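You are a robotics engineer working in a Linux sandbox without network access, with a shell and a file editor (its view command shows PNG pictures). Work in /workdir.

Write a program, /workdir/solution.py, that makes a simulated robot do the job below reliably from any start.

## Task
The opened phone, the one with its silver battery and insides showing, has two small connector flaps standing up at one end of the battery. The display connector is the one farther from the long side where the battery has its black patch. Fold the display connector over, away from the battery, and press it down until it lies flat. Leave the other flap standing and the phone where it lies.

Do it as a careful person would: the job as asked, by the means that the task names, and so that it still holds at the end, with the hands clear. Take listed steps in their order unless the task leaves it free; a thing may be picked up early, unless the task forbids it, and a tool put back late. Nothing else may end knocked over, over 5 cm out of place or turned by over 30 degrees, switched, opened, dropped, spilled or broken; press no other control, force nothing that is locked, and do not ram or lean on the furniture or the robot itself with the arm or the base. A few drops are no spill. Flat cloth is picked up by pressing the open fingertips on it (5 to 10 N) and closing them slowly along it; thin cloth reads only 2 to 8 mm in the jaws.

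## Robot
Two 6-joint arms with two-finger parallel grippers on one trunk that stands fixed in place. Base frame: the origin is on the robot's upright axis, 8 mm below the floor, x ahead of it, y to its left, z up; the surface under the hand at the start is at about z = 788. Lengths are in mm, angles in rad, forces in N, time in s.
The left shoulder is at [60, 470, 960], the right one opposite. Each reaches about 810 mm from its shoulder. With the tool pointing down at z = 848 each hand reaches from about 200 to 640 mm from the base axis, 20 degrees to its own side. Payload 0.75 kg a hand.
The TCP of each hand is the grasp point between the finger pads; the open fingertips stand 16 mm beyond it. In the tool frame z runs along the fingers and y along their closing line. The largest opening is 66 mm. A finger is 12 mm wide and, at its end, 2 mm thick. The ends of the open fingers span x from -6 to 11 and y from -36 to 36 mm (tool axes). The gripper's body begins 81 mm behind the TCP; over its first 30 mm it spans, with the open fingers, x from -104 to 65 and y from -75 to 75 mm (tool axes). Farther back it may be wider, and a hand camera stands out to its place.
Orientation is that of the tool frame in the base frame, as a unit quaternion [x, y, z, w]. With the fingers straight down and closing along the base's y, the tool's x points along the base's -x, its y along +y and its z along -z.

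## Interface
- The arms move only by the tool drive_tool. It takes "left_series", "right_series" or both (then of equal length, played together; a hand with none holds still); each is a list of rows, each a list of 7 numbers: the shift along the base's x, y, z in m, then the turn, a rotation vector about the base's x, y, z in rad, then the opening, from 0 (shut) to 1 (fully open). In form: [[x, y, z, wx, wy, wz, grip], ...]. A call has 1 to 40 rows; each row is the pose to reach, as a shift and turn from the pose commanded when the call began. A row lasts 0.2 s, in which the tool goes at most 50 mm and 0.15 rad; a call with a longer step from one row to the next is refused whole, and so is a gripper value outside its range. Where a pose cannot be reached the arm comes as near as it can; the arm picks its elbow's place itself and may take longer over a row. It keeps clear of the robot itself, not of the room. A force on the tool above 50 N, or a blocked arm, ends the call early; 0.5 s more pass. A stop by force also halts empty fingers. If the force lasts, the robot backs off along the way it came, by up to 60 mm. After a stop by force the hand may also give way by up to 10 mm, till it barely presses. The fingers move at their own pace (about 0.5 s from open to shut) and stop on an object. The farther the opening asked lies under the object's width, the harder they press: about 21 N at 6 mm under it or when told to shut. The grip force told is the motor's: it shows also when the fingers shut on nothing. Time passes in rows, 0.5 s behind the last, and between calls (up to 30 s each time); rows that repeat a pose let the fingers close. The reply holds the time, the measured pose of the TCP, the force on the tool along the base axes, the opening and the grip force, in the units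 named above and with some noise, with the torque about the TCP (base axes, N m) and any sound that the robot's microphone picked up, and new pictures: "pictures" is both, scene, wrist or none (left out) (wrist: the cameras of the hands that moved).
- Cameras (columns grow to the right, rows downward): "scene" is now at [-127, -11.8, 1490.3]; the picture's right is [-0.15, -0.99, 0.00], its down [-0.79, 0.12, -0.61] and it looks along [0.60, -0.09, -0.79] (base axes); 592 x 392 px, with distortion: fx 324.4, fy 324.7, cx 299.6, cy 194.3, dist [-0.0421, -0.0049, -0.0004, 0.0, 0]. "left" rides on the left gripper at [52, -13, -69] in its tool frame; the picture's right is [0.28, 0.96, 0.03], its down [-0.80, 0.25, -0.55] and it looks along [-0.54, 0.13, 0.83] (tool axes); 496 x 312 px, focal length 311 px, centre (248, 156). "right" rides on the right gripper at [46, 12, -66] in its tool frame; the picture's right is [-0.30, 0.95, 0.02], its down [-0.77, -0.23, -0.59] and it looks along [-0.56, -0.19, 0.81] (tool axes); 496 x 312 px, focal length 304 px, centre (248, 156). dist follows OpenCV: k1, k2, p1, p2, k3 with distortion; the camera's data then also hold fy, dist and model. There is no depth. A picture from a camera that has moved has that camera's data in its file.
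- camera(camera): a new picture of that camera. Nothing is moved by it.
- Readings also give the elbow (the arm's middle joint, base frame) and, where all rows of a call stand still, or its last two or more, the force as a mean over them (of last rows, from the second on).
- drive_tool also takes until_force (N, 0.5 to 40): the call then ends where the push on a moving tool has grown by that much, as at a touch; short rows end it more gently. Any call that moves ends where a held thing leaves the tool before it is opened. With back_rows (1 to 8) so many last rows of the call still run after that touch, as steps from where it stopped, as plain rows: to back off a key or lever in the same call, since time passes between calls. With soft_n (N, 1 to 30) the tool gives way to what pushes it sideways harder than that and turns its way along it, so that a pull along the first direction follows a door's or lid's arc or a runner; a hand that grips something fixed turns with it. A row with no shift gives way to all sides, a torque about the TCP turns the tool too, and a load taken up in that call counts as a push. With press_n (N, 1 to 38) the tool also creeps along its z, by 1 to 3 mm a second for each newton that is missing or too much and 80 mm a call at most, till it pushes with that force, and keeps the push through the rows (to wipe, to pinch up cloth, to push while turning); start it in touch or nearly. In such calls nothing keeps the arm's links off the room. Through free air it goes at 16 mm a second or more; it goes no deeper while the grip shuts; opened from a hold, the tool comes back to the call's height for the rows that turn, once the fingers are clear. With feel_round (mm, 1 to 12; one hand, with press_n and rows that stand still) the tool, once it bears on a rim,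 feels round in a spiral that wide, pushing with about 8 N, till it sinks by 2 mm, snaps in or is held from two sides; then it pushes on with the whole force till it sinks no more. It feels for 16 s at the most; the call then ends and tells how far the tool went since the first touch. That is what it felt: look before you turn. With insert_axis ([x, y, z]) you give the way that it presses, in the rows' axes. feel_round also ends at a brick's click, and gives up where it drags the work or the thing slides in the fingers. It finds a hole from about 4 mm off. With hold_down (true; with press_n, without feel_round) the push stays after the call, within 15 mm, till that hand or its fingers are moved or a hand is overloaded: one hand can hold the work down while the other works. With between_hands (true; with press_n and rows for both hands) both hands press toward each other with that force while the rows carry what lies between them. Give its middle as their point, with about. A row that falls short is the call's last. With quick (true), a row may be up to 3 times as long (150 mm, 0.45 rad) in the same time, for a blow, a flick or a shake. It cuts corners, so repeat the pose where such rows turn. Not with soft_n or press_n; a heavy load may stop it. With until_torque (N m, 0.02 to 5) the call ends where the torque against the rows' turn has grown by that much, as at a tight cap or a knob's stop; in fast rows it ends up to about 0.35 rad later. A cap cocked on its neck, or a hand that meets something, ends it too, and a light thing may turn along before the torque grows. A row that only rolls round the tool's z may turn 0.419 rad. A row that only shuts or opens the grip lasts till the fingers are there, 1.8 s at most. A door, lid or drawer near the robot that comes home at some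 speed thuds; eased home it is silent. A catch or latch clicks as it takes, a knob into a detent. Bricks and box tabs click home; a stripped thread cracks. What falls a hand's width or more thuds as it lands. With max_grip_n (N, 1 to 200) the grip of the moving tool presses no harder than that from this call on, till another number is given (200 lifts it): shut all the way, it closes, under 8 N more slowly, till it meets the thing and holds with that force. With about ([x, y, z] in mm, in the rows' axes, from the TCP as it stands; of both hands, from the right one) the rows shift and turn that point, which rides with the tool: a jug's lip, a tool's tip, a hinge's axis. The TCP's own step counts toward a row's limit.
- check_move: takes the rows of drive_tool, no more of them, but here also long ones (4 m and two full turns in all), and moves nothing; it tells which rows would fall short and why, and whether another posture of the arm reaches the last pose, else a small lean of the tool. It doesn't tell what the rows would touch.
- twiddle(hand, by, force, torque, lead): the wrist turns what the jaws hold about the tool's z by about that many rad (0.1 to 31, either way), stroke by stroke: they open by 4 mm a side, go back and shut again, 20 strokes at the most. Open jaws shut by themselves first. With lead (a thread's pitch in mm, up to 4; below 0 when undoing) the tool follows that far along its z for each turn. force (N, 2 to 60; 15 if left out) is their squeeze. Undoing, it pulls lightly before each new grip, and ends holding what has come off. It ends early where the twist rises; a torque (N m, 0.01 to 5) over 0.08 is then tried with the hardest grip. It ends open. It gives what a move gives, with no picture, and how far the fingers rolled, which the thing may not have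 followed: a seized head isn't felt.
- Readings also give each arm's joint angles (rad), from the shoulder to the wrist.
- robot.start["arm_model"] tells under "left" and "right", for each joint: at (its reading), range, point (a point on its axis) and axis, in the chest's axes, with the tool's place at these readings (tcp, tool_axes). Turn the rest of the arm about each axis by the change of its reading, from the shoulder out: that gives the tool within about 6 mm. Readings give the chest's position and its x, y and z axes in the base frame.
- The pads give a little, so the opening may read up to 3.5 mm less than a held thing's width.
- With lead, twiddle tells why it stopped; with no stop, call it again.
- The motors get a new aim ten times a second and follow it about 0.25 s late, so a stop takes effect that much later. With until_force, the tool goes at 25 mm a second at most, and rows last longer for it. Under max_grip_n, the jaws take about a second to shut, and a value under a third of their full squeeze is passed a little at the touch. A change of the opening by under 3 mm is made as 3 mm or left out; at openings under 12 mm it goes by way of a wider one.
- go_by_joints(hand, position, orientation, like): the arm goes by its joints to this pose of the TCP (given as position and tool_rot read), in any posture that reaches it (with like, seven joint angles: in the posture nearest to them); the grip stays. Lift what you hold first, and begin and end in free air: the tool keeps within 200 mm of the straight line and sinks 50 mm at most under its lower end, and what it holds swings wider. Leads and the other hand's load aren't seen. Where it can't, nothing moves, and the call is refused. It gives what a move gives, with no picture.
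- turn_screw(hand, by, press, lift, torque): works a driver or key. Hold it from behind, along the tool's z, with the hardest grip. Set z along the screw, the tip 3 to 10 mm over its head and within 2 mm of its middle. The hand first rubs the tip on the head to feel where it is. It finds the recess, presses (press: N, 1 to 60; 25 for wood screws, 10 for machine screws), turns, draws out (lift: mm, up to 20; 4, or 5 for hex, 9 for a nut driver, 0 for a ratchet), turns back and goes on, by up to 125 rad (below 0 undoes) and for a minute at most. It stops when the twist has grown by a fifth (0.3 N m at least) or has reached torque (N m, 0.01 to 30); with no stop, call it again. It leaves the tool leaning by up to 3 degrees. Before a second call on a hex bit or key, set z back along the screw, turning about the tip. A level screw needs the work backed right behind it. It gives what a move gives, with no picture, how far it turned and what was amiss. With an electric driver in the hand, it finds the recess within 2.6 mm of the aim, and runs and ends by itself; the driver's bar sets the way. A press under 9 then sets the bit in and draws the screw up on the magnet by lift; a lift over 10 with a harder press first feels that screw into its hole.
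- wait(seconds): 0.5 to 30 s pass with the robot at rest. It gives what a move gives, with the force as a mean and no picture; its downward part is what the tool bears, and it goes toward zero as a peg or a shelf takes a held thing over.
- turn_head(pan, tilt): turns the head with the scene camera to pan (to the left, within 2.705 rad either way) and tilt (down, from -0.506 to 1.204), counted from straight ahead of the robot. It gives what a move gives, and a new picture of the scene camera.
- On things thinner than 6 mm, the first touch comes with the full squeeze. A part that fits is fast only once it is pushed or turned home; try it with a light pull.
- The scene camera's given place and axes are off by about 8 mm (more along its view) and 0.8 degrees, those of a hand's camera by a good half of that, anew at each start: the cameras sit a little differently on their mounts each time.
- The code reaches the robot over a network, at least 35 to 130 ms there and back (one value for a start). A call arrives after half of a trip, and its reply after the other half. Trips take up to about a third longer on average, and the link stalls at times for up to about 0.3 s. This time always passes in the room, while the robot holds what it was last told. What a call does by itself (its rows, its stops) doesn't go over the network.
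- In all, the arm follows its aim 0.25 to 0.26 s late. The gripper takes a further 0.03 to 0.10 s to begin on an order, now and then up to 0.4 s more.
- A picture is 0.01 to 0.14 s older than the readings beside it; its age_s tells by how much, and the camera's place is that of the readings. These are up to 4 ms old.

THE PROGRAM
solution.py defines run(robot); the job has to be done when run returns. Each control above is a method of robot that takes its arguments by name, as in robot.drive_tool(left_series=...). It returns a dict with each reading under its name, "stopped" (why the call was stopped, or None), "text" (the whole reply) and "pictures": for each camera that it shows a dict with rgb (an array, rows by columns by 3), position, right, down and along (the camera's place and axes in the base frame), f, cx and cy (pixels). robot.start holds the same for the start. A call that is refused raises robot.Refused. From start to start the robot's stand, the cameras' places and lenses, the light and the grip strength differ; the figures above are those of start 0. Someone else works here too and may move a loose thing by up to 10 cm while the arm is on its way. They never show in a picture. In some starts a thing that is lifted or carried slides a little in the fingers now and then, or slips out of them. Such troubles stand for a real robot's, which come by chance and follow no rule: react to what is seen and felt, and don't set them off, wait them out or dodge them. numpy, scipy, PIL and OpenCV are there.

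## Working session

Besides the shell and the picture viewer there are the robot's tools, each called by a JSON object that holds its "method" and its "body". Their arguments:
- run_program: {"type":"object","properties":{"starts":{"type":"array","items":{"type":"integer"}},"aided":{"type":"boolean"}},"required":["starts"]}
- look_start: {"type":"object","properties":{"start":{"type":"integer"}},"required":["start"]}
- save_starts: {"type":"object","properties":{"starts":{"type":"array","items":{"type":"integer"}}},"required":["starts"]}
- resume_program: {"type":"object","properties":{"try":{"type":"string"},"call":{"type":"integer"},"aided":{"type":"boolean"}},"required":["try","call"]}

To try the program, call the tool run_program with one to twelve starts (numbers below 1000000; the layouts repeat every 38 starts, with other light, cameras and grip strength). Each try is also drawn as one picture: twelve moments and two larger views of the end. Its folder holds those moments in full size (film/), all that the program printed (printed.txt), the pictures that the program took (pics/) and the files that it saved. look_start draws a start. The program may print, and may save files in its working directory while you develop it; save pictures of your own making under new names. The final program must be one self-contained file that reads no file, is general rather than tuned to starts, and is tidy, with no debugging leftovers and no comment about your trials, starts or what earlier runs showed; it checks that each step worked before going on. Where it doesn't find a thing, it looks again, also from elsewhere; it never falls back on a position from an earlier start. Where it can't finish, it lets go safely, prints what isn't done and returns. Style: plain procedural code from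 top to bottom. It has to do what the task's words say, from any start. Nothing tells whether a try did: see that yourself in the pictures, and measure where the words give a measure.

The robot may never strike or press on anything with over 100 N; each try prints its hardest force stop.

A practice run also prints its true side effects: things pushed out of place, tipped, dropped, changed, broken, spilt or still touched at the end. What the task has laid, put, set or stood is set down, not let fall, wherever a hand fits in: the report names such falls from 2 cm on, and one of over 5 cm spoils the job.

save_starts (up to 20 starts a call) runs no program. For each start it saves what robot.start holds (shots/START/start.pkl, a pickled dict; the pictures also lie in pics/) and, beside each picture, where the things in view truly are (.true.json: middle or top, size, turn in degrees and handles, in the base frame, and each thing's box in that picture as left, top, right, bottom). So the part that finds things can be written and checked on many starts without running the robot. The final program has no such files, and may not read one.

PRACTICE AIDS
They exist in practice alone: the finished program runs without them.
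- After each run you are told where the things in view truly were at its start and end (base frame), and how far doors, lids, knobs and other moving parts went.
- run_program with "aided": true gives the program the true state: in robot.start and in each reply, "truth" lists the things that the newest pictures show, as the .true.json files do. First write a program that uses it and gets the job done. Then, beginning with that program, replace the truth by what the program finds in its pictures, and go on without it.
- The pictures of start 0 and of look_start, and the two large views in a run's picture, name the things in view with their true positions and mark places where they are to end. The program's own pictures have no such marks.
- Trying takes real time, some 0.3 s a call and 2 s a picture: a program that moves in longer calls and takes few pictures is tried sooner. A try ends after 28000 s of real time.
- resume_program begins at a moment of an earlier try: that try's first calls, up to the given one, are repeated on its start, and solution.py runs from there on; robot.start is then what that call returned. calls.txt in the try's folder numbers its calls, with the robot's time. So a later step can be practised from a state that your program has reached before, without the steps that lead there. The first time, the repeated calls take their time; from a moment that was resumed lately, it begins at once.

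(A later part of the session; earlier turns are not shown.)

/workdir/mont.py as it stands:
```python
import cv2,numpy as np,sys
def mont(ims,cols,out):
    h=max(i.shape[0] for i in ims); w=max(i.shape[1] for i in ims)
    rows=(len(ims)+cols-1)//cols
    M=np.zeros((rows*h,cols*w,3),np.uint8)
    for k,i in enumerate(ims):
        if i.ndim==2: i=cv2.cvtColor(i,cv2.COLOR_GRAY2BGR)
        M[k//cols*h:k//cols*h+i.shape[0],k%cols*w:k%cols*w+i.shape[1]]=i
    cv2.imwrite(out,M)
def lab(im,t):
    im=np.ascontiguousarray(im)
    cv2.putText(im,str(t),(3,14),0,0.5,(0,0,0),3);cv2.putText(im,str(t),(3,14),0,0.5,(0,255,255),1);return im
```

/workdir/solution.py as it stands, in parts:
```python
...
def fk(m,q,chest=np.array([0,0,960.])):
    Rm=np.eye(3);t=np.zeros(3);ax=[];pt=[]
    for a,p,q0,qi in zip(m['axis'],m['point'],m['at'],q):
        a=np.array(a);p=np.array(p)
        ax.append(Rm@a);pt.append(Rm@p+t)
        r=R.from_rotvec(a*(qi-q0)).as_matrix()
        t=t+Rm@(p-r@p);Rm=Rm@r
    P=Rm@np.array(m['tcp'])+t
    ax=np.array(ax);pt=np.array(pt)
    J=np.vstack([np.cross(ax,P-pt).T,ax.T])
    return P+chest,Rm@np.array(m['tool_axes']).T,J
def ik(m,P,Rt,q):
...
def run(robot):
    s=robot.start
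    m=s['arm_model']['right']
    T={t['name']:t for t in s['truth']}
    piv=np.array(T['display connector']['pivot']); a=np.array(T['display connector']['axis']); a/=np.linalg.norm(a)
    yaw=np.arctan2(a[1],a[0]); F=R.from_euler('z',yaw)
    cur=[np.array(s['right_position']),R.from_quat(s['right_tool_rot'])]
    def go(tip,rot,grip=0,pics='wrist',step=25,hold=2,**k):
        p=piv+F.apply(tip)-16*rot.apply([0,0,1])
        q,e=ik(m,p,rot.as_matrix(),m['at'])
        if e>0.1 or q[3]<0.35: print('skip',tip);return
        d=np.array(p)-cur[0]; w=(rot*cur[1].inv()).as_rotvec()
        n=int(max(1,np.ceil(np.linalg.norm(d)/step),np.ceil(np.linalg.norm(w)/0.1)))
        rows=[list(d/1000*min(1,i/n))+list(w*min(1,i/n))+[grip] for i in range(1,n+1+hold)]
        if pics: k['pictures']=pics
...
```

View /workdir/v/a.png

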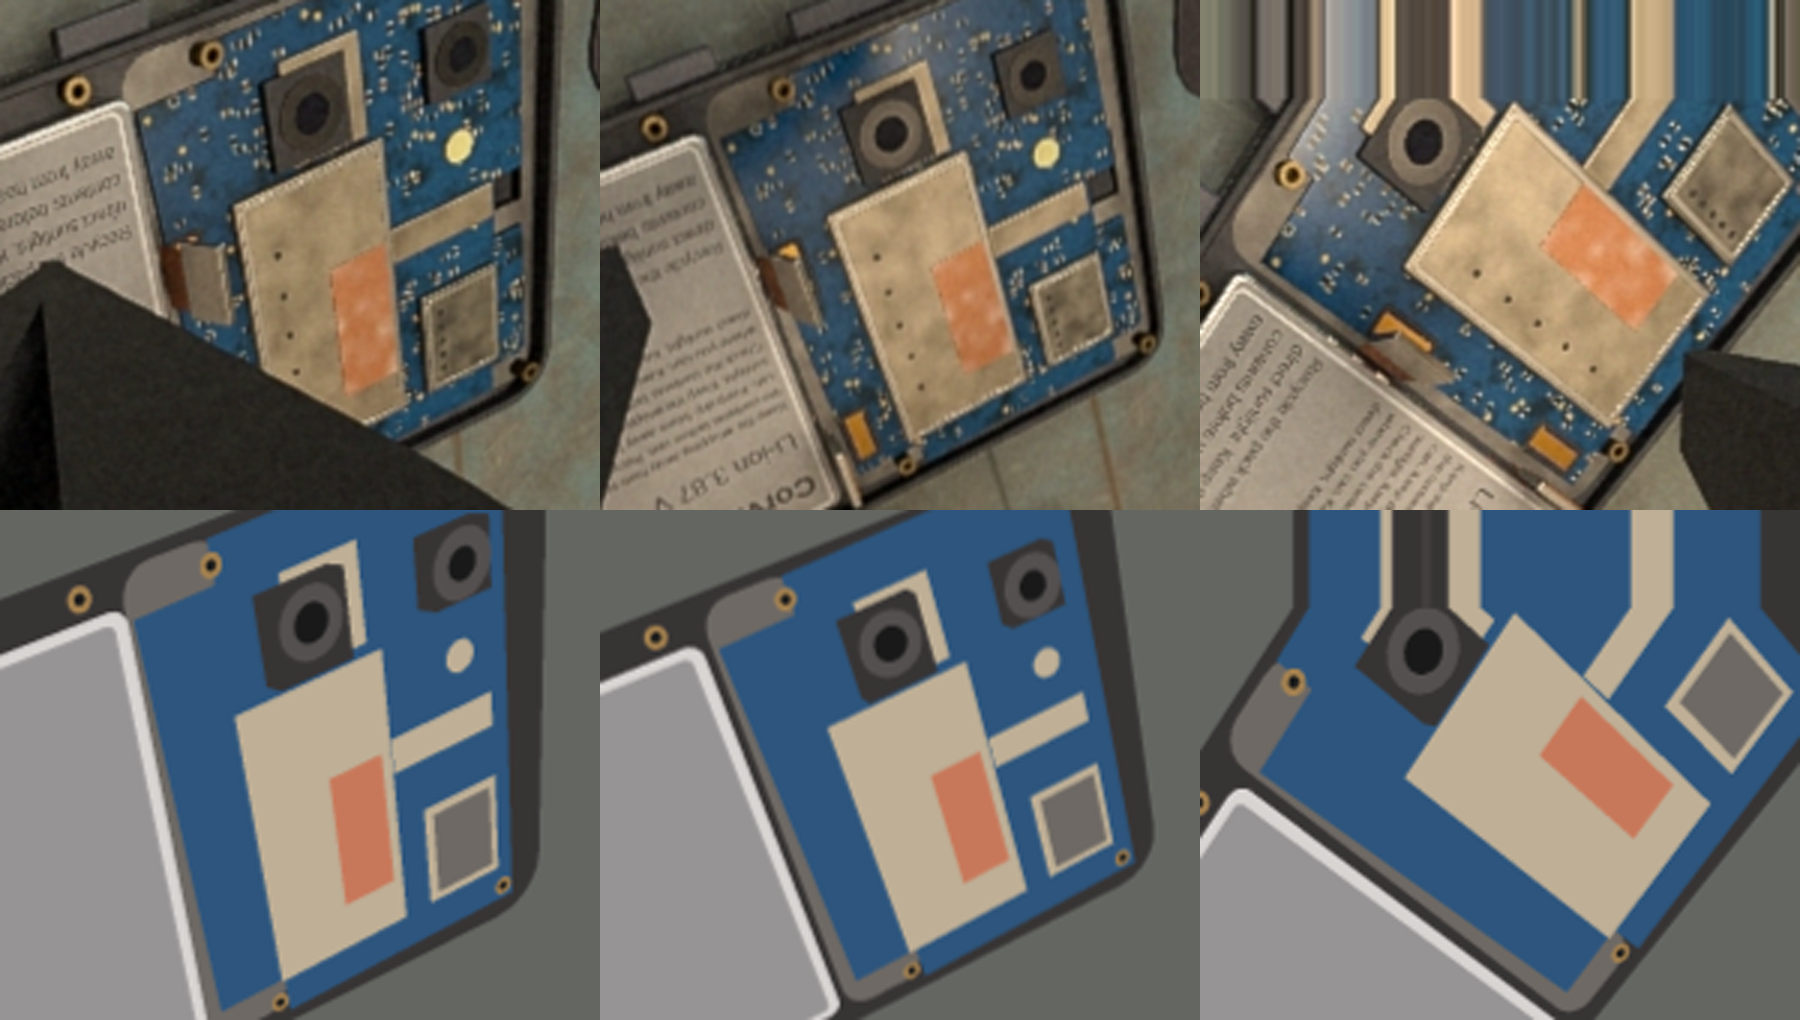

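```bash
cd /workdir; cat > core.py <<'E'
"""Fold the opened phone's display connector over and press it flat with the shut right hand.

Phone frame (mm): the origin is the middle of the display connector's hinge, x runs along the
hinge toward the side with the black patch, y points away from the battery, z is up.
"""
import cv2
import numpy as np
from scipy.ndimage import map_coordinates
from scipy.optimize import least_squares
from scipy.spatial.transform import Rotation

BLACK, DARK, SLATE, GREY = (25, 25, 25), (55, 52, 52), (75, 72, 72), (110, 105, 100)
SILVER, WHITE, TIN, BRASS = (150, 148, 148), (205, 202, 200), (180, 168, 148), (165, 130, 80)
GREEN, BLUE, RED, MAT = (50, 90, 50), (45, 80, 115), (200, 125, 95), (100, 103, 97)

# The phone's look, from back to front: middle x, y, z, size x, y, corner radius, turn, colour.
PHONE = [
    (8, -20.5, 0, 72, 161, 8, 0, DARK),              # housing
    (8, -90.8, 0.9, 66.5, 16.6, 2, 0, GREEN),        # charging board
    (8.1, -96.6, 0.7, 9.1, 7.4, 0, 0, TIN),
    (32.4, -88.8, 1.2, 8.2, 8.2, 4.1, 0, TIN),
    (8.3, 7.7, -1.8, 68.7, 13.7, 4, 0, GREY),        # main board
    (8.6, 8.6, -1.5, 58.1, 12.2, 0, 1.8, BLUE),
    (8.1, 34.4, -1.5, 69.3, 41.9, 0, 1.8, BLUE),
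    (15.2, 23.1, 0.4, 41.3, 21.9, 0, 1.8, TIN),      # shields
    (18.5, 28.4, 0.4, 19.9, 8.3, 0, 1.8, RED),
    (9.3, 42.6, 0.2, 4.9, 16.6, 0, 1.8, TIN),
    (27.1, 45.2, 0.5, 15.6, 12.4, 0, 1.8, TIN),
    (27.2, 45.4, 0.5, 12.8, 9.8, 0, 1.8, GREY),
    (-0.3, 46, 0, 4.4, 4.4, 2.2, 0, TIN),
    (-13.5, 25.6, 0.3, 12.6, 10.9, 0, 1.8, TIN),     # cameras
    (-12.6, 23.2, 0.9, 11.6, 11.3, 0, 1.8, DARK),
    (-12.7, 23.2, 0.9, 9, 9, 4.5, 0, SLATE),
    (-12.7, 23.2, 0.9, 4.8, 4.8, 2.4, 0, BLACK),
    (-12.7, 45, 1.5, 9.8, 9.8, 0, 1.8, DARK),
    (-12.6, 45.2, 1.5, 8, 8, 4, 0, SLATE),
    (-12.6, 45.2, 1.5, 4.1, 4.1, 2, 0, BLACK),
    (8, -40.5, 2, 62, 79, 2, 0, WHITE),              # battery
    (8, -40.5, 2, 59.3, 75.6, 1, 0, SILVER),
    (7.2, -66.2, 2, 13, 20.3, 0, 0, WHITE),          # bar code
    (8, -66.2, 2, 8.4, 16.7, 0, 0, GREY),
    (32.5, -40.7, 2.2, 12.7, 22.1, 3, 0, DARK),      # black patch
]
SCREWS = [(x, -5.5 - 14.2 * k, 1) for x in (-25.3, 41.4) for k in range(6)]
SCREWS += [(-23.3, 11.6, -0.2), (40.1, 12.2, -0.2)]
PHONE += [(*at, d, d, d / 2, 0, colour) for at in SCREWS for d, colour in ((2.8, BRASS), (1.2, BLACK))]
PHONE_MIDDLE = np.array([8, -20.5, 0])
DISPLAY_FLAP, OTHER_FLAP = 0, 30                     # where each flap is along the hinge line

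# Tool frame: three edges of an open fingertip as the hand camera sees it, and the shut fingers' end.
FINGER_EDGES = np.array([[(11.6, 38.2, 3.7), (8.8, 33.6, 16)],
                         [(8.8, 32.9, 16.1), (-1.2, 32.8, 15.8)],
                         [(-1.2, 32.8, 15.8), (-4.3, 33.3, 3.8)]])
# Corners of two solids that cover a finger, with y counted from its pad.
FINGER_SOLIDS = [[(9, 0, 16), (9, 1.5, 16), (-1.5, 0, 16), (-13, 0, -30), (20, 0, -30), (20, 20, -30)],
                 [(-13, 0, -26), (20, 0, -26), (20, 60, -26), (-13, 60, -26), (-30, 0, -70), (-30, 60, -70)]]
TIP = np.array([3.8, 0, 16])
BENCH_Z = 790                                        # rough height, only to begin the search with
FRICTION = np.array([2.5, 19, 0, 6, 2.5, 4, 3]) / 1000   # rad by which each joint trails its aim


# ---------------------------------------------------------------- geometry

def pose(rotation, position):
    matrix = np.eye(4)
    matrix[:3, :3], matrix[:3, 3] = rotation, position
    return matrix


def apply(matrix, points):
    return np.asarray(points, float) @ matrix[:3, :3].T + matrix[:3, 3]


def turn(axes, degrees):
    return Rotation.from_euler(axes, degrees, degrees=True).as_matrix()


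def from_rotvec(vector):
    return Rotation.from_rotvec(vector).as_matrix()


def turn_between(start, end):
    return Rotation.from_matrix(end[:3, :3] @ start[:3, :3].T).as_rotvec()


def camera_pose(picture):
    axes = np.array([picture["right"], picture["down"], picture["along"]]).T
    return pose(Rotation.from_matrix(axes).as_matrix(), picture["position"])


def project(picture, points):
    """Pixels of points that are given in the camera's frame."""
    depth = np.maximum(points[..., 2], 1)
    x, y = points[..., 0] / depth, points[..., 1] / depth
    if "dist" in picture:
        k1, k2, p1, p2, k3 = picture["dist"]
        r = np.minimum(x * x + y * y, 3)
        gain = 1 + r * (k1 + r * (k2 + r * k3))
        x, y = (x * gain + 2 * p1 * x * y + p2 * (r + 2 * x * x),
                y * gain + 2 * p2 * x * y + p1 * (r + 2 * y * y))
    return np.stack([picture["f"] * x + picture["cx"] - 0.5,
                     picture.get("fy", picture["f"]) * y + picture["cy"] - 0.5], -1)


# ---------------------------------------------------------------- seeing

def blur(image, sigma):
    return cv2.GaussianBlur(image, (0, 0), sigma)


def grow(mask, pixels):
    return cv2.dilate(mask.astype(np.uint8), np.ones((2 * pixels + 1,) * 2)) > 0


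def sample(image, pixels):
    return map_coordinates(image, [pixels[..., 1], pixels[..., 0]], order=1, mode="nearest")


def fill(image, pixels, colour):
    corners = np.round(pixels * 16).clip(-3e5, 3e5).astype(np.int32)
    cv2.fillConvexPoly(image, cv2.convexHull(corners), colour, cv2.LINE_8, 4)


def outline(x, y, z, width, length, radius=0, degrees=0):
    """Points round a level rectangle with rounded corners."""
    angles = np.radians(90 * np.arange(4)[:, None] + np.linspace(0, 90, 6))
    middles = np.array([1, -1, -1, 1]) * (width / 2 - radius) + np.array([1j, 1j, -1j, -1j]) * (length / 2 - radius)
    points = (middles[:, None] + radius * np.exp(1j * angles)).ravel() * np.exp(1j * np.radians(degrees))
    return np.c_[points.real + x, points.imag + y, np.full(len(points), z)]


def draw_phone(to_pixels, size):
    """The phone as it should look, and the pixels that it covers."""
    image = np.zeros((size[0] * 3, size[1] * 3, 4), np.uint8)
    image[..., :3] = MAT
    for *shape, colour in PHONE:
        fill(image, to_pixels(outline(*shape)) * 3 + 1, (*colour, 255))
    image = cv2.resize(image, size[::-1], interpolation=cv2.INTER_AREA)
    return image[..., :3], image[..., 3] > 127


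def band(image, mask, fine, coarse):
    """The detail between two scales, from the masked pixels alone."""
    weight = mask.astype(np.float32)
    image = image * weight[..., None]
    near, far = (blur(image, s) / (blur(weight, s) + 1e-4)[..., None] for s in (fine, coarse))
    return (near - far) * weight[..., None]


def colour_pattern(rgb, mask):
    opponents = np.array([[0.33, 0.33, 0.33], [1, 0, -1], [-0.8, 1.6, -0.8]], np.float32)
    return band(np.log(rgb.astype(np.float32) + 15) @ opponents.T, mask, 1, 7)


def edge_pattern(rgb, mask, sigma):
    detail = band(np.sqrt(rgb.astype(np.float32)), mask, sigma, 3 * sigma)
    energy = blur((detail ** 2).mean(2), 3 * sigma) / (blur(mask.astype(np.float32), 3 * sigma) + 1e-4)
    return detail / np.sqrt(energy + 0.15)[..., None]


def search_phone(picture, clear, middle, span, scales=(1,)):
    """The best match to the phone in a top view of the bench: score, pose in the base frame."""
    cell, half = 3, 33
    steps = np.arange(-span, span + 1, cell)
    x, y = np.meshgrid(steps + middle[0], steps + middle[1], indexing="ij")
    bench = np.stack([x, y, np.full(x.shape, BENCH_Z)], -1)
    camera = camera_pose(picture)
    eye = camera[:3, 3]
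    pixels = project(picture, apply(np.linalg.inv(camera), bench)).astype(np.float32)
    cell_pixels = cell * picture["f"] / np.linalg.norm(eye - [middle[0], middle[1], BENCH_Z])
    top = cv2.remap(blur(picture["rgb"], 0.4 * cell_pixels), pixels, None, cv2.INTER_LINEAR)
    seen = colour_pattern(top, cv2.remap(clear.astype(np.uint8), pixels, None, cv2.INTER_NEAREST))
    energy = (seen ** 2).sum(2)
    best = (-1, None)
    for yaw in range(0, 360, 6):
        for scale in scales:
            rotation = turn("z", yaw)
            image, mask = draw_phone(lambda p: ((p - PHONE_MIDDLE) @ rotation.T)[:, 1::-1] * scale / cell + half,
                                     (2 * half + 1,) * 2)
            mask = grow(mask, 2).astype(np.float32)
            wanted = colour_pattern(image, np.ones_like(mask)) * mask[..., None]
            local = cv2.matchTemplate(energy, mask, cv2.TM_CCORR).clip(0) + 0.002 * mask.sum()
            score = cv2.matchTemplate(seen, wanted, cv2.TM_CCORR) / np.sqrt(local * (wanted ** 2).sum())
            if score.max() > best[0]:
                row, column = np.unravel_index(score.argmax(), score.shape)
                place = eye + (bench[row + half, column + half] - eye) / scale
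                best = (score.max(), pose(rotation, place - rotation @ PHONE_MIDDLE))
    return best


def fit_phone(picture, clear, view):
    """Refine the phone's pose in the camera's frame, from coarse to fine: score, pose."""
    score = 0
    for shrink, sigma, rounds, damping in ((4, 1.4, 7, 2e-3), (2, 1.3, 5, 1e-4), (1, 1, 4, 1e-5)):
        size = (clear.shape[0] // shrink, clear.shape[1] // shrink)
        lens = {key: picture[key] / shrink for key in ("f", "cx", "cy")}
        rgb = cv2.resize(picture["rgb"], size[::-1], interpolation=cv2.INTER_AREA)
        usable = cv2.resize(clear.astype(np.float32), size[::-1], interpolation=cv2.INTER_AREA) > 0.99
        rows, columns = np.indices(size) + 0.5
        rays = np.stack([(columns - lens["cx"]) / lens["f"], (rows - lens["cy"]) / lens["f"], np.ones(size)], -1)
        for _ in range(rounds):
            image, mask = draw_phone(lambda p: project(lens, apply(view, p)), size)
            mask = (grow(mask, shrink - 1) & usable).astype(np.uint8)
            for flap in (DISPLAY_FLAP, OTHER_FLAP) if shrink == 1 else ():
                room = np.r_[outline(flap, 4, 0, 12, 12), outline(flap, 3, 9, 12, 10)]
                fill(mask, project(lens, apply(view, room)), 0)
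            inner = ~grow(mask == 0, 1)
            if inner.sum() * shrink ** 2 < 3000:
                return 0, view
            wanted, seen = edge_pattern(image, mask, sigma), edge_pattern(rgb, mask, sigma)
            both, own, other = (blur(p.sum(2), 3 * sigma)[inner] for p in (wanted * seen, wanted ** 2, seen ** 2))
            weight = (both / np.sqrt(own * other + 1e-3)).clip(0.3 if shrink > 1 else 0.1, 1) ** 2
            points = rays[inner] * (view[:3, 2] @ view[:3, 3] / np.minimum(rays[inner] @ view[:3, 2], -0.01))[:, None]
            middle = points.mean(0)
            down, right = (g[inner] * lens["f"] / points[:, 2:] for g in np.gradient(wanted, axis=(0, 1)))
            by_shift = np.stack([right, down, -(right * points[:, :1] + down * points[:, 1:2]) / points[:, 2:]], -1)
            by_turn = np.cross((points - middle)[:, None] / 50, by_shift)
            slopes = np.concatenate([by_shift, by_turn], -1).reshape(-1, 6)
            weighted = slopes.T * np.repeat(weight, 3)
            normal = weighted @ slopes
            wanted, seen = wanted[inner].ravel(), seen[inner].ravel()
            step = 1.3 * np.linalg.solve(normal + np.eye(6) * (damping * np.trace(normal) + 1e-6),
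                                         weighted @ (wanted - seen))
            rotation = from_rotvec(step[3:] / 50)
            view = pose(rotation, middle - rotation @ middle + step[:3]) @ view
            score = wanted @ seen / (np.linalg.norm(wanted) * np.linalg.norm(seen) + 1e-6)
    return score, view


def fit_mount(pictures, mount):
    """Correct the tool's pose in the hand camera's frame by the open fingers' outline: share that fits, pose."""
    picture = pictures[0]
    grey = np.mean([blur(p["rgb"].astype(np.float32).mean(2), 0.7) for p in pictures], 0)
    edges = np.r_[FINGER_EDGES, FINGER_EDGES[:, ::-1] * [1, -1, 1]]
    shares = np.linspace(0.15, 0.85, 10)[:, None]
    points = apply(mount, np.concatenate([a + (b - a) * shares for a, b in edges]))
    runs = np.repeat(np.diff(project(picture, apply(mount, edges)), axis=1)[:, 0], len(shares), 0)
    outward = runs[:, ::-1] * [-1, 1] / np.linalg.norm(runs, axis=1, keepdims=True)

    brightness = np.log(grey + 10)
    best = (-np.inf, None)
    for depth in np.arange(-21, 22, 1.5):
        shifts = np.mgrid[-13:13.1:0.5, -13:13.1:0.5, depth:depth + 0.5].reshape(3, -1).T
        pixels = project(picture, points + shifts[:, None])
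        inside, outside = sample(brightness, pixels - 2.5 * outward), sample(brightness, pixels + 2.5 * outward)
        score = (outside - inside).clip(-0.5, 0.5).mean(1) - 0.5 * inside.std(1)
        if score.max() > best[0]:
            best = (score.max(), shifts[score.argmax()])

    def pixels_for(change):
        return project(picture, apply(pose(from_rotvec(change[3:]), change[:3]), points))

    change = np.r_[best[1], 0, 0, 0]
    spread = np.array([4, 4, 8, 0.006, 0.006, 0.006])
    for reach in (3, 2):
        offsets = np.arange(-reach - 1, reach + 1.1, 0.25)
        pixels = pixels_for(change)
        lines = pixels[:, None] + outward[:, None] * offsets[:, None]
        rise = sample(grey, lines + 0.5 * outward[:, None]) - sample(grey, lines - 0.5 * outward[:, None])
        peak = offsets[(rise / (sample(grey, lines - outward[:, None]) + 10) ** 2).argmax(1)]
        weight = rise.clip(0) ** 2 * (abs(offsets - peak[:, None] - 0.5) <= 1.5)
        found = pixels + outward * (weight @ offsets / (weight.sum(1) + 1e-6))[:, None]
        trust = (rise.max(1) / 8).clip(0, 1)
        change = least_squares(lambda c: np.r_[((pixels_for(c) - found) * outward).sum(1) * trust / 0.4, c / spread],
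                               change, loss="cauchy", x_scale=spread).x
    misses = abs(((pixels_for(change) - found) * outward).sum(1))
    return np.mean((misses < 0.8) & (trust > 0.3)), pose(from_rotvec(change[3:]), change[:3]) @ mount


def clear_of_fingers(picture, mount, gap, margin):
    hidden = np.zeros(picture["rgb"].shape[:2], np.uint8)
    for solid in FINGER_SOLIDS:
        for side in (1, -1):
            fill(hidden, project(picture, apply(mount, (np.array(solid) + [0, gap / 2, 0]) * [1, side, 1])), 1)
    return ~grow(hidden, margin)


# ---------------------------------------------------------------- moving

def forward(arm, joints):
    """The tool's pose at these joint angles, and its change with each of them."""
    model = arm["model"]
    chain, axes, points = arm["chest"], [], []
    for axis, point, zero, angle in zip(np.array(model["axis"]), np.array(model["point"]), model["at"], joints):
        axes.append(chain[:3, :3] @ axis)
        points.append(apply(chain, point))
        rotation = from_rotvec(axis * (angle - zero))
        chain = chain @ pose(rotation, point - rotation @ point)
    tool = chain @ pose(np.array(model["tool_axes"]).T, model["tcp"])
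    return tool, np.r_[np.cross(axes, tool[:3, 3] - points).T, np.array(axes).T]


def joints_for(arm, goal):
    """Joint angles for a pose of the tool in the arm's usual posture; the nearest if it is out of reach."""
    joints = np.array(arm["model"]["at"])
    lever = np.array([1, 1, 1, 200, 200, 200])
    for _ in range(40):
        tool, slopes = forward(arm, joints)
        miss = np.r_[goal[:3, 3] - tool[:3, 3], turn_between(tool, goal)] * lever
        if abs(miss).max() < 0.01:
            break
        slopes = slopes * lever[:, None]
        step = slopes.T @ np.linalg.solve(slopes @ slopes.T + 25 * np.eye(6), miss)
        joints = joints + step * min(1, 0.3 / abs(step).max())
    return joints


def tool_pose(reply):
    return pose(Rotation.from_quat(reply["right_tool_rot"]).as_matrix(), reply["right_position"])

E
cat > main1.py <<'E'

def goal_pose(phone, tip):
    rotation = phone["axes"] @ phone["lean"]
    return pose(rotation, apply(phone["place"], tip) - rotation @ TIP)

def play(robot, arm, aims, grip, **options):
    rows = [[*(a[:3, 3] - arm["aim"][:3, 3]) / 1000, *turn_between(arm["aim"], a), grip] for a in aims]
    arm["reply"] = robot.drive_tool(right_series=np.array(rows).tolist(), **options)
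    arm["aim"] = aims[-1]
    r=arm["reply"]; r['aim']=arm["aim"]
    lag=joints_for(arm,tool_pose(r))-joints_for(arm,arm["aim"])
    print('   lag',(lag*1000).round(0)[[0,1,3,4,5,6]],'F',r['right_contact_force'],r['stopped'] or '',[(k,v) for k,v in r.items() if 'reach' in k or 'sound' in k or 'hear' in k])

def move(robot, arm, goal, grip, pace=15, **options):
    here = tool_pose(arm["reply"])
    start, aim = joints_for(arm, here), joints_for(arm, arm["aim"])
    change = joints_for(arm, goal) - start
    slack = np.where(abs(change) > 0.0015, np.sign(change) * FRICTION, arm["slack"])
    count = int(max(1, np.ceil(np.linalg.norm(goal[:3, 3] - here[:3, 3]) / pace), np.ceil(abs(change).max() / 0.06)))
    aims = [forward(arm, aim + slack - arm["slack"] + change * k / count)[0] for k in range(count + 1)]
    play(robot, arm, aims + aims[-1:], grip, **options)
    arm["slack"] = slack

def track(arm, phone, margin=4):
    reply = arm["reply"]; picture = reply["pictures"]["right"]
    here = tool_pose(reply)
    rotation = phone["axes"].T @ here[:3, :3]
    tip = apply(np.linalg.inv(phone["place"]), apply(here, TIP))
    view = arm["mount"] @ np.linalg.inv(pose(rotation, tip - rotation @ TIP))
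    clear = clear_of_fingers(picture, arm["mount"], reply["right_finger_gap"], margin)
    score, view = fit_phone(picture, clear, view)
    tool = np.linalg.inv(view) @ arm["mount"]
    axes = here[:3, :3] @ tool[:3, :3].T
    level = turn("z", np.degrees(np.arctan2(axes[1, 0] - axes[0, 1], axes[0, 0] + axes[1, 1])))
    new = apply(tool, TIP)
    reply['view']=view; reply['mount']=arm["mount"]
    print('track %.2f'%score,'tip',new.round(1),'surprise',(new-tip).round(1),'axes',np.degrees(Rotation.from_matrix(axes).as_rotvec()).round(1))
    if score>0.35: phone.update(axes=axes, place=pose(level, apply(here, TIP) - level @ new), tip=new, view=view)
    return score

def run(robot):
    start = robot.start
    arm = {"model": start["arm_model"]["right"], "chest": pose(np.array(start["chest axes"]).T, start["chest position"]),
           "mount": np.linalg.inv(camera_pose(start["pictures"]["right"])) @ tool_pose(start)}
    scene = start["pictures"]["scene"]
    score, place = search_phone(scene, np.ones(scene["rgb"].shape[:2]), (480, 0), 420)
    phone = {"place": place, "axes": place[:3, :3]}
    for lean in range(22, 41, 2):
        phone["lean"] = turn("x", lean) @ turn("y", 180)
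        if joints_for(arm, goal_pose(phone, (0, 6, 20)))[3] > 0.85: break
    print('scene',score,place[:3,3],'lean',lean)
    goal = goal_pose(phone, (-15, -35, 110))
    q=joints_for(arm, goal)
    r=robot.go_by_joints(hand="right", position=goal[:3, 3].tolist(), orientation=Rotation.from_matrix(goal[:3, :3]).as_quat().tolist(), like=q.tolist())
    arm["aim"]=goal; arm["slack"]=np.sign(q-arm["model"]["at"])*FRICTION
    print('   lag',((joints_for(arm,tool_pose(r))-q)*1000).round(0)[[0,1,3,4,5,6]],r['time'])
    play(robot,arm,[goal],1,pictures="wrist")
    pics=[start["pictures"]["right"],arm["reply"]["pictures"]["right"]]
    m0=arm["mount"]
    share,arm["mount"]=fit_mount(pics,m0);print('mount',share,apply(arm["mount"],TIP).round(2))
    score, place = search_phone(pics[-1], clear_of_fingers(pics[-1],arm["mount"],66,4), apply(place,PHONE_MIDDLE), 210,(0.85,0.92,1,1.08,1.17))
    print('hand',score,place[:3,3])
    phone.update(place=place,axes=place[:3,:3]); track(arm,phone)
    move(robot,arm,goal_pose(phone,(-12,-25,60)),1,pictures="wrist")
    pics.append(arm["reply"]["pictures"]["right"])
    share,arm["mount"]=fit_mount(pics,m0);print('mount',share,apply(arm["mount"],TIP).round(2))
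    track(arm,phone)
    for tip,pace in (((-2,-15,30),8),((0,-9,14),4),((0,-5,6),2),((0,1,5.5),1.5),((0,6,5),1.5),((0,6.5,2.5),1)):
        print('goal',tip)
        move(robot,arm,goal_pose(phone,tip),0,pace,pictures="wrist")
        if track(arm,phone)<0.35: return
    before=arm["aim"]
    for k in range(8):
        print('press',k)
        play(robot,arm,[pose(np.eye(3),(0,0,-d))@arm["aim"] for d in (1,2,3,4,4)],0,pictures="wrist");track(arm,phone)
    play(robot,arm,[before,before],0,pictures="wrist");track(arm,phone)
    for tip,g in (((0,5,25),0),((-10,0,40),1)):
        print('goal',tip)
        move(robot,arm,goal_pose(phone,tip),g,5,pictures="wrist");track(arm,phone)
E
cat > devwrap.py <<'E'


_run=run
def run(robot):
    import pickle
    LOG=[robot.start]
    np.set_printoptions(suppress=True,linewidth=200)
    class W:
        def __getattr__(s,n):
            f=getattr(robot,n)
            if n in('start','Refused'): return f
            def g(*a,**k):
                r=f(*a,**k);r['call']=(n,k);LOG.append(r)
                t={x['name']:x for x in r.get('truth',[])}
                if t: print('   #%d true'%(len(LOG)-1),[(x,t[x].get('now',t[x]['centre'])) for x in('display connector','battery connector','main board') if x in t])
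                return r
            return g
    try: _run(W())
    finally: pickle.dump(LOG,open('log.pkl','wb'))
E
cat core.py main1.py devwrap.py > solution.py; python3 - <<'E'
import sys;sys.path.insert(0,'/workdir')
from core import *
from mont import *
import pickle,time
ims=[]
for f,a,b in (('runs/003_start0',0,4),('runs/004_start8',1,11)):
    L=pickle.load(open('/workdir/'+f+'/log.pkl','rb'))
    m=np.linalg.inv(camera_pose(L[a]['pictures']['right']))@tool_pose(L[a]);t=time.time()
    sh,m=fit_mount([L[a]['pictures']['right'],L[a+1]['pictures']['right']],m);print(sh,time.time()-t)
    for k in (a,b):
        p=L[k]['pictures']['right'];c=clear_of_fingers(p,m,L[k]['right_finger_gap'],3)
        im=p['rgb'][...,::-1].copy();im[~c,1]+=40
        im=cv2.resize(im,None,fx=1.5,fy=1.5)
        for x in(-5,0,5):cv2.circle(im,tuple(((project(p,apply(m,TIP+[x,0,0]))+.5)*1.5).astype(int)),1,(0,0,255),-1)
        ims.append(im)
mont(ims,2,'/workdir/v/a.png')
E
```

```text
1.0 0.40798139572143555
0.9666666666666667 0.38789820671081543
```

View /workdir/v/a.png

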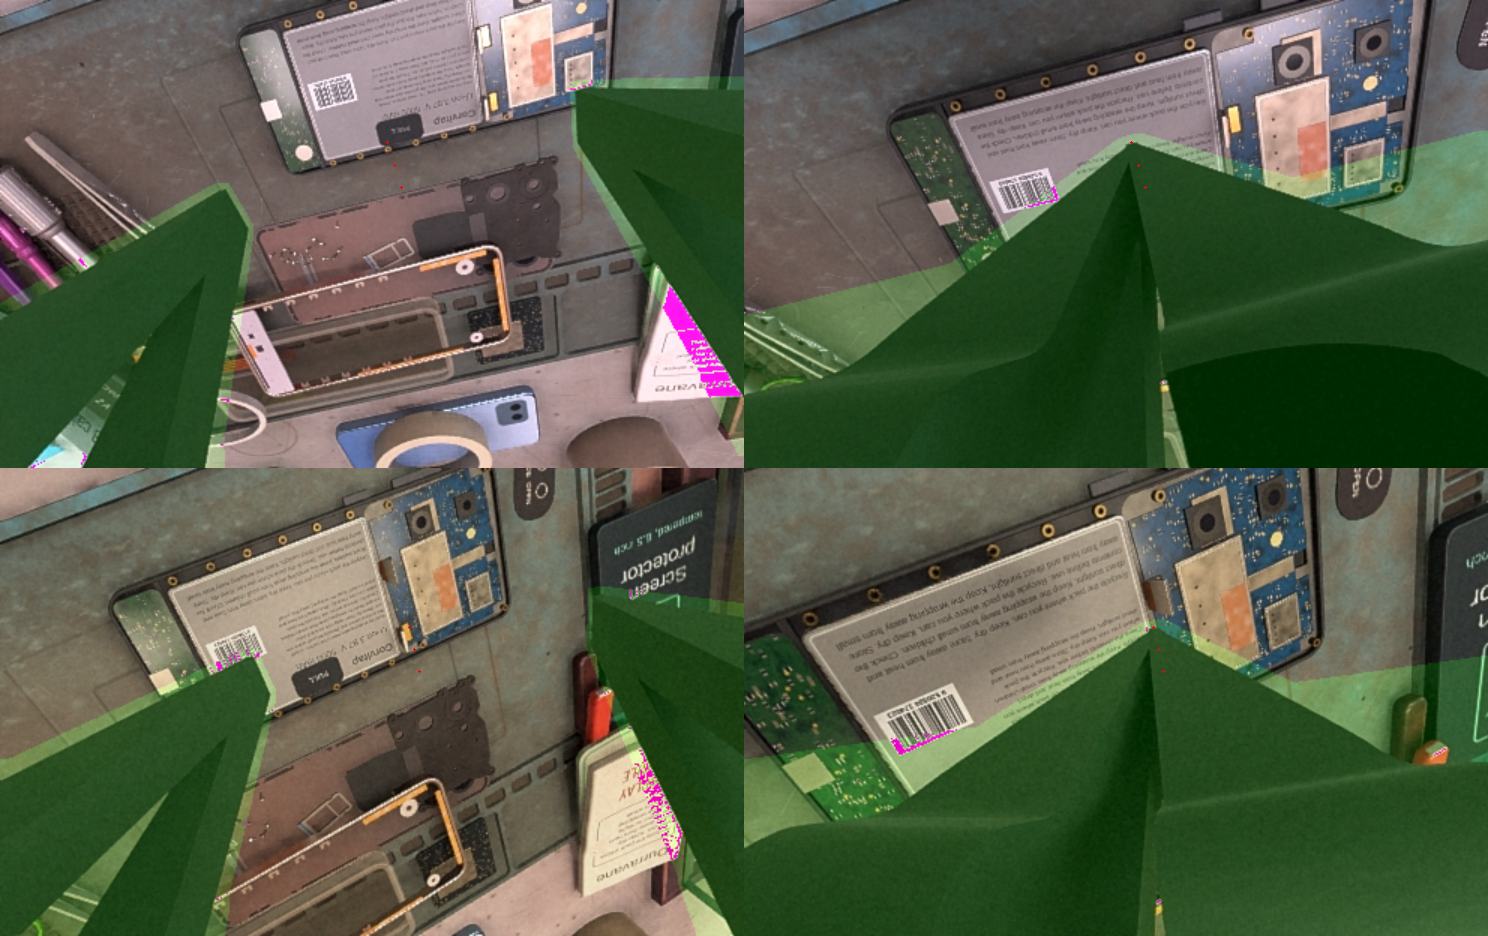

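```bash
cd /workdir; python3 - <<'E'
s=open('core.py').read()
a=s.index('FINGER_SOLIDS = ');b=s.index('TIP = ')
s=s[:a]+'''FINGER_SOLIDS = [[(9, 0, 16), (9, 1, 16), (-1.5, 0, 16), (-15, 0, -38), (21, 0, -38), (21, 21, -38)],
                 [(-15, 0, -36), (20, 0, -36), (20, 60, -36), (-15, 60, -36), (-30, 0, -70), (-30, 60, -70)]]
'''+s[b:]
open('core.py','w').write(s)
E
cat core.py main1.py devwrap.py > solution.py
cat > show.py <<'E'
import sys,pickle,glob
from core import *
from mont import *
D=sys.argv[1] if len(sys.argv)>1 else sorted(glob.glob('runs/*'))[-1]
L=pickle.load(open(D+'/log.pkl','rb'));ims=[]
for k,r in enumerate(L):
    if 'view' in r:
        p=r['pictures']['right'];c=project(p,apply(r['view'],[0,4,2]))
        ims.append(lab(cv2.resize(cv2.getRectSubPix(p['rgb'][...,::-1].copy(),(100,90),tuple(map(float,c))),None,fx=2.5,fy=2.5,interpolation=cv2.INTER_CUBIC),k))
mont(ims,6,'v/a.png')
E
```

```text
(no output)
```

{"method": "run_program", "body": {"starts": [0], "aided": true}}

```text
start 0: the program ran to its end; ended at 43 s after 20 calls; force stops 0; side effects: none; picture: runs/005_start0/film.png
truly, at the start (base frame, mm): display connector middle [467.0, 12.0, 802.0], turned to 96.0 degrees (shut 0.0, open 100.0); phone battery middle [471.0, -29.0, 796.0], turned -95.0 degrees; steel tweezers middle [499.0, -176.0, 795.0], turned 13.0 degrees; steel tweezers leg middle [500.0, -182.0, 795.0], turned to -0.0 degrees (shut 0.0, open 5.0); grey precision screwdriver middle [460.0, -220.0, 799.0], turned -174.0 degrees; opened phone middle [473.0, -9.0, 794.0], turned -95.0 degrees; phone power key middle [437.0, 13.0, 795.0], slid to -0.0 (shut 0.0, open 1.0); grey screwdriver swivel cap middle [513.0, -215.0, 800.0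], turned to 0.0 degrees (shut 0.0, open 360.0); pink precision screwdriver middle [484.0, -241.0, 798.0], turned 176.0 degrees; phone volume key middle [439.0, 40.0, 795.0], slid to -0.0 (shut 0.0, open 1.0); silicone repair mat middle [549.0, -81.0, 790.0], turned -93.0 degrees; rubber band middle [533.0, -205.0, 792.0]; metal spudger middle [507.0, -234.0, 792.0], turned -175.0 degrees; main board middle [478.0, 40.0, 795.0], turned -93.0 degrees; cleaning toothbrush middle [474.0, -265.0, 800.0], turned -5.0 degrees; sim tray middle [568.0, -60.0, 793.0], turned -78.0 degrees
truly, at the end (base frame, mm): display connector middle [468.0, 18.0, 796.0], turned to -0.0 degrees (shut 0.0, open 100.0); battery connector middle [497.0, 9.0, 802.0], turned to 96.0 degrees (shut 0.0, open 100.0); phone power key middle [438.0, 13.0, 795.0], slid to -0.0 (shut 0.0, open 1.0); opened phone middle [474.0, -9.0, 794.0], turned -96.0 degrees; phone battery middle [472.0, -29.0, 796.0], turned -96.0 degrees; main board middle [479.0, 42.0, 795.0], turned -95.0 degrees; phone volume key middle [440.0, 40.0, 795.0], slid to -0.0 (shut 0.0, open 1.0); pry card middle [459.0, 97.0, 791.0], turned -13.0 degrees; board cover middle [569.0, -2.0, 793.0], turned -94.0 degrees; phone back cover middle [571.0, -48.0, 792.0], turned -95.0 degrees; silicone repair mat middle [550.0, -81.0, 790.0], turned -93.0 degrees; sim tray middle [568.0, -59.0, 793.0], turned -78.0 degrees; wooden-handled pry stick middle [603.0, 102.0, 795.0], turned -6.0 degrees; phone middle frame middle [608.0, -83.0, 805.0], turned -95.0 degrees; flux pen middle [617.0, 102.0, 803.0], turned -5.0 degrees; screen protector pack middle [580.0, 148.0, 801.0], turned -92.0 degrees
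truly, parts that move: display connector turns from 0 (shut) to 100 (open) degrees: 96 at the start, -0 to 96 on the way, -0 at the end; steel tweezers leg turns from 0 (shut) to 5 (open) degrees: -0 at the start, -0 to -0 on the way, -0 at the end; phone power key slides from 0 (shut) to 1 (open) mm: -0 at the start, -0 to -0 on the way, -0 at the end; grey screwdriver swivel cap turns from 0 (shut) to 360 (open) degrees: 0 at the start, 0 to 0 on the way, 0 at the end; phone volume key slides from 0 (shut) to 1 (open) mm: -0 at the start, -0 to -0 on the way, -0 at the end; battery connector turns from 0 (shut) to 100 (open) degrees: 96 at the start, 96 to 96 on the way, 96 at the end
[-1.  1. 10. -3.  7.  5.] F [-9.1, -8.7, 6.5]  []
track 0.52 tip [1.9 8.6 3.5] surprise [ 0.2  0.2 -0.1] axes [-3.2 -1.4 -2.3]
press 1
   #11 true [('display connector', -0.0), ('main board', [478.0, 40.0, 795.0])]
   lag [-2. -2.  7. -1.  5.  4.] F [-4.8, -5.7, 8.7]  [('heard', 'click')]
track 0.52 tip [2.6 9.6 2.5] surprise [-0.4 -0.2  0.2] axes [-3.1 -1.5 -2.2]
press 2
   #12 true [('display connector', -0.0), ('main board', [478.0, 40.0, 795.0])]
   lag [-1. -8.  6. -5. 10. 11.] F [-17.0, -16.5, 10.3]  []
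track 0.52 tip [2.6 9.7 2.3] surprise [-0.2 -0.2 -0. ] axes [-3.2 -1.5 -2.4]
press 3
   #13 true [('display connector', -0.0), ('main board', [478.0, 42.0, 795.0])]
   lag [ -1. -11.   3.   2.   7.   8.] F [-10.0, -10.7, 11.2]  []
track 0.49 tip [ 3.4 11.7  1.3] surprise [ 0.5 -0.3 -0.6] axes [-1.7  0.2 -2. ]
press 4
   #14 true [('display connector', -0.0), ('main board', [479.0, 43.0, 795.0])]
   lag [ -0. -17.   4.   4.   5.   8.] F [-9.9, -10.5, 14.0]  [('heard', 'snap')]
track 0.43 tip [ 4.5 13.3 -0.5] surprise [ 0.6  0.3 -1.5] axes [-0.8  2.8 -1.9]
press 5
   #15 true [('display connector', -0.0), ('main board', [479.0, 43.0, 795.0])]
   lag [ -0. -23.   3.   3.   9.  11.] F [-17.0, -18.2, 18.2]  []
track 0.43 tip [ 4.5 13.3 -0.6] surprise [-0.4 -0.4  0.1] axes [-0.8  2.7 -2. ]
press 6
   #16 true [('display connector', -0.0), ('main board', [480.0, 44.0, 795.0])]
   lag [ -0. -26.  -4.   2.  18.  11.] F [-16.2, -19.2, 20.2]  []
track 0.43 tip [ 4.5 13.3 -0.6] surprise [-0.6 -0.7  0.1] axes [-1.   2.8 -2. ]
press 7
   #17 true [('display connector', -0.0), ('main board', [480.0, 44.0, 795.0])]
   lag [ -1. -33.  -1.   5.  16.   8.] F [-12.9, -15.4, 23.0]  []
track 0.43 tip [ 4.5 13.4 -0.6] surprise [-0.6 -0.8 -0.2] axes [-0.9  2.7 -2.1]
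   #18 true [('display connector', -0.0), ('main board', [479.0, 43.0, 795.0])]
   lag [ 1. 21. -4.  5. -3.  6.] F [-5.7, -4.0, 0.1]  []
track 0.38 tip [ 1.5 10.2 -1.3] surprise [ 0.9  0.2 -0. ] axes [-3.9  0.2 -2.5]
goal (0, 5, 25)
   #19 true [('display connector', -0.0), ('main board', [479.0, 42.0, 795.0])]
   lag [ 3. 51. 16. -3. -3.  1.] F [-2.9, -2.1, -8.9]  []
track 0.49 tip [-2.9  0.6 22.3] surprise [-1.2  2.  -0.1] axes [-1.9  1.8 -2.3]
goal (-10, 0, 40)
   #20 true [('display connector', -0.0), ('battery connector', 96.0), ('main board', [479.0, 42.0, 795.0])]
   lag [  5.  56.  -7. -12.   9.  10.] F [22.3, 22.1, -5.3]  []
track 0.50 tip [-8.9 -0.4 40.9] surprise [ 0.3 -1.7  0.6] axes [-2.8  0.6 -2.5]
```

```bash
cd /workdir; D=$(ls -d runs/* | tail -1); head -52 $D/printed.txt | sed 's/ connector//g'; python3 show.py
```

```text
scene 0.83756524 [474.18665833  24.22392656 790.        ] lean 28
   #1 true [('display', 96.0), ('main board', [478.0, 40.0, 795.0])]
   lag [  3.   8.   8. -12.  13.   3.] 1.9
   #2 true [('display', 96.0), ('battery', 96.0), ('main board', [478.0, 40.0, 795.0])]
   lag [ 1. 10.  7. -5. 11.  3.] F [-16.8, -14.8, -0.4]  []
mount 1.0 [  4.19 -12.73  85.55]
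hand 0.53872097 [461.16296296  -1.48518519 803.2962963 ]
track 0.30 tip [-24.2 -19.5  82.2] surprise [-14.9  -9.   -5.4] axes [-4.8 10.  -2.9]
   #3 true [('display', 96.0), ('battery', 96.0), ('main board', [478.0, 40.0, 795.0])]
   lag [ 1. 47.  0. -4.  6.  4.] F [18.5, 17.2, -3.1]  []
mount 1.0 [  4.2  -12.75  85.58]
track 0.68 tip [-12.3 -38.2  75.2] surprise [ -0.3 -12.7  16.7] axes [-2.6 -1.2 -2. ]
goal (-2, -15, 30)
   #4 true [('display', 96.0), ('main board', [478.0, 40.0, 795.0])]
   lag [-2.  9. 12.  3.  3. -6.] F [-18.0, -17.0, 2.2]  []
track 0.62 tip [ -4.3 -12.5  29.5] surprise [-2.   1.2 -1.3] axes [-2.7 -1.1 -2.1]
goal (0, -9, 14)
   #5 true [('display', 96.0), ('main board', [478.0, 40.0, 795.0])]
   lag [-2.  4. 22.  4. -3. -7.] F [-16.8, -16.6, 3.2]  []
track 0.57 tip [-1.  -9.5 13.9] surprise [-0.2  0.1 -0.2] axes [-2.8 -1.3 -2.2]
goal (0, -5, 6)
   #6 true [('display', 96.0), ('main board', [478.0, 40.0, 795.0])]
   lag [ -2.   6.  16.   2.   0. -10.] F [-17.5, -17.6, 3.1]  []
track 0.53 tip [ 0.6 -4.5  6.3] surprise [-0.1  0.3 -0.2] axes [-2.8 -1.3 -2.1]
goal (0, 1, 5.5)
   #7 true [('display', 65.7), ('main board', [478.0, 40.0, 795.0])]
   lag [-1.  3. 21. -3. -7. -6.] F [-20.0, -19.9, 2.4]  []
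track 0.53 tip [-1.4 -0.1  5. ] surprise [-0.5  0.   0.1] axes [-2.9 -1.3 -2.2]
goal (0, 6, 5)
   #8 true [('display', 15.5), ('battery', 96.0), ('main board', [478.0, 40.0, 795.0])]
   lag [-1.  7. 13. -3.  2. -4.] F [-18.4, -19.1, 2.7]  []
track 0.52 tip [-0.8  6.1  4.8] surprise [-0.3  0.1  0.2] axes [-3.  -1.3 -2.2]
goal (0, 6.5, 2.5)
   #9 true [('display', 10.6), ('battery', 96.0), ('main board', [478.0, 40.0, 795.0])]
   lag [-2.  7. 12.  0.  4. -1.] F [-18.2, -18.7, 4.4]  []
track 0.52 tip [1.  7.7 3.7] surprise [-0.2 -0.1 -0.1] axes [-3.  -1.4 -2.2]
press 0
   #10 true [('display', 8.2), ('main board', [478.0, 40.0, 795.0])]
   lag [-1.  1. 10. -3.  7.  5.] F [-9.1, -8.7, 6.5]  []
track 0.52 tip [1.9 8.6 3.5] surprise [ 0.2  0.2 -0.1] axes [-3.2 -1.4 -2.3]
press 1
   #11 true [('display', -0.0), ('main board', [478.0, 40.0, 795.0])]
   lag [-2. -2.  7. -1.  5.  4.] F [-4.8, -5.7, 8.7]  [('heard', 'click')]
track 0.52 tip [2.6 9.6 2.5] surprise [-0.4 -0.2  0.2] axes [-3.1 -1.5 -2.2]
press 2
   #12 true [('display', -0.0), ('main board', [478.0, 40.0, 795.0])]
   lag [-1. -8.  6. -5. 10. 11.] F [-17.0, -16.5, 10.3]  []
track 0.52 tip [2.6 9.7 2.3] surprise [-0.2 -0.2 -0. ] axes [-3.2 -1.5 -2.4]
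press 3
   #13 true [('display', -0.0), ('main board', [478.0, 42.0, 795.0])]
   lag [ -1. -11.   3.   2.   7.   8.] F [-10.0, -10.7, 11.2]  []
track 0.49 tip [ 3.4 11.7  1.3] surprise [ 0.5 -0.3 -0.6] axes [-1.7  0.2 -2. ]
```

View /workdir/v/a.png

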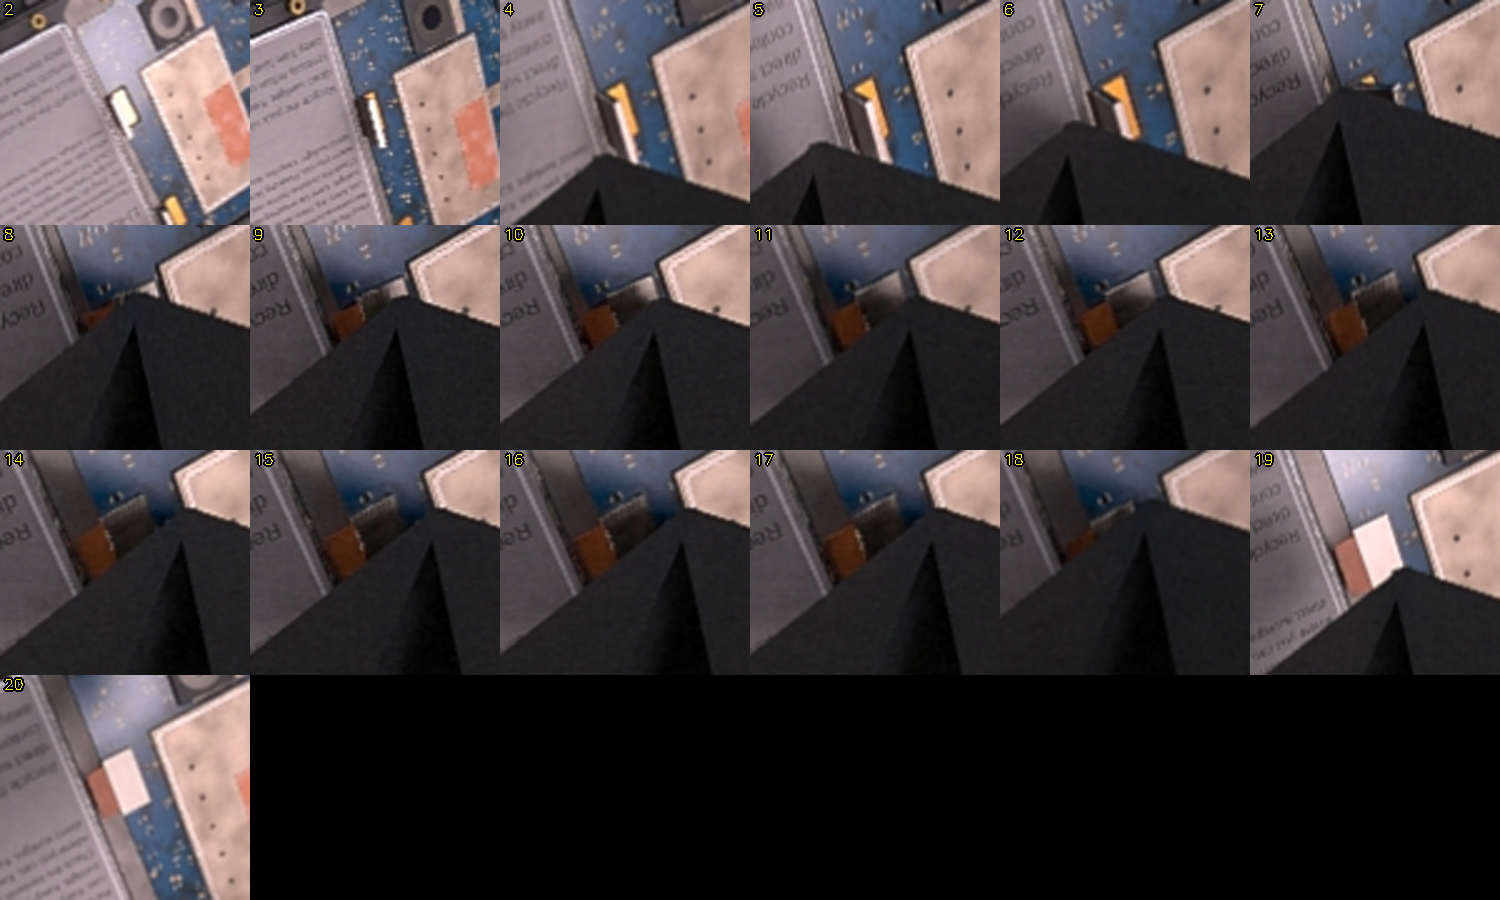

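```bash
cd /workdir; cat > full.py <<'E'
import sys,pickle,glob
from core import *
from mont import *
ims=[]
for a in sys.argv[1:]:
    d,ks=a.split(':');L=pickle.load(open(glob.glob(f'runs/{d}*')[0]+'/log.pkl','rb'))
    for k in ks.split(','):
        r=L[int(k)];p=r['pictures']['right'];im=p['rgb'][...,::-1].copy()
        if 'view' in r:
            for s in (PHONE[0],PHONE[7],PHONE[20]): cv2.polylines(im,[(project(p,apply(r['view'],outline(*s[:-1])))*16).astype(np.int32)],True,(0,255,0),1,cv2.LINE_AA,4)
        ims.append(lab(im,d+':'+k))
mont(ims,3,'v/a.png')
E
python3 full.py 005:2,3,4,9,19,20
```

```text
(no output)
```

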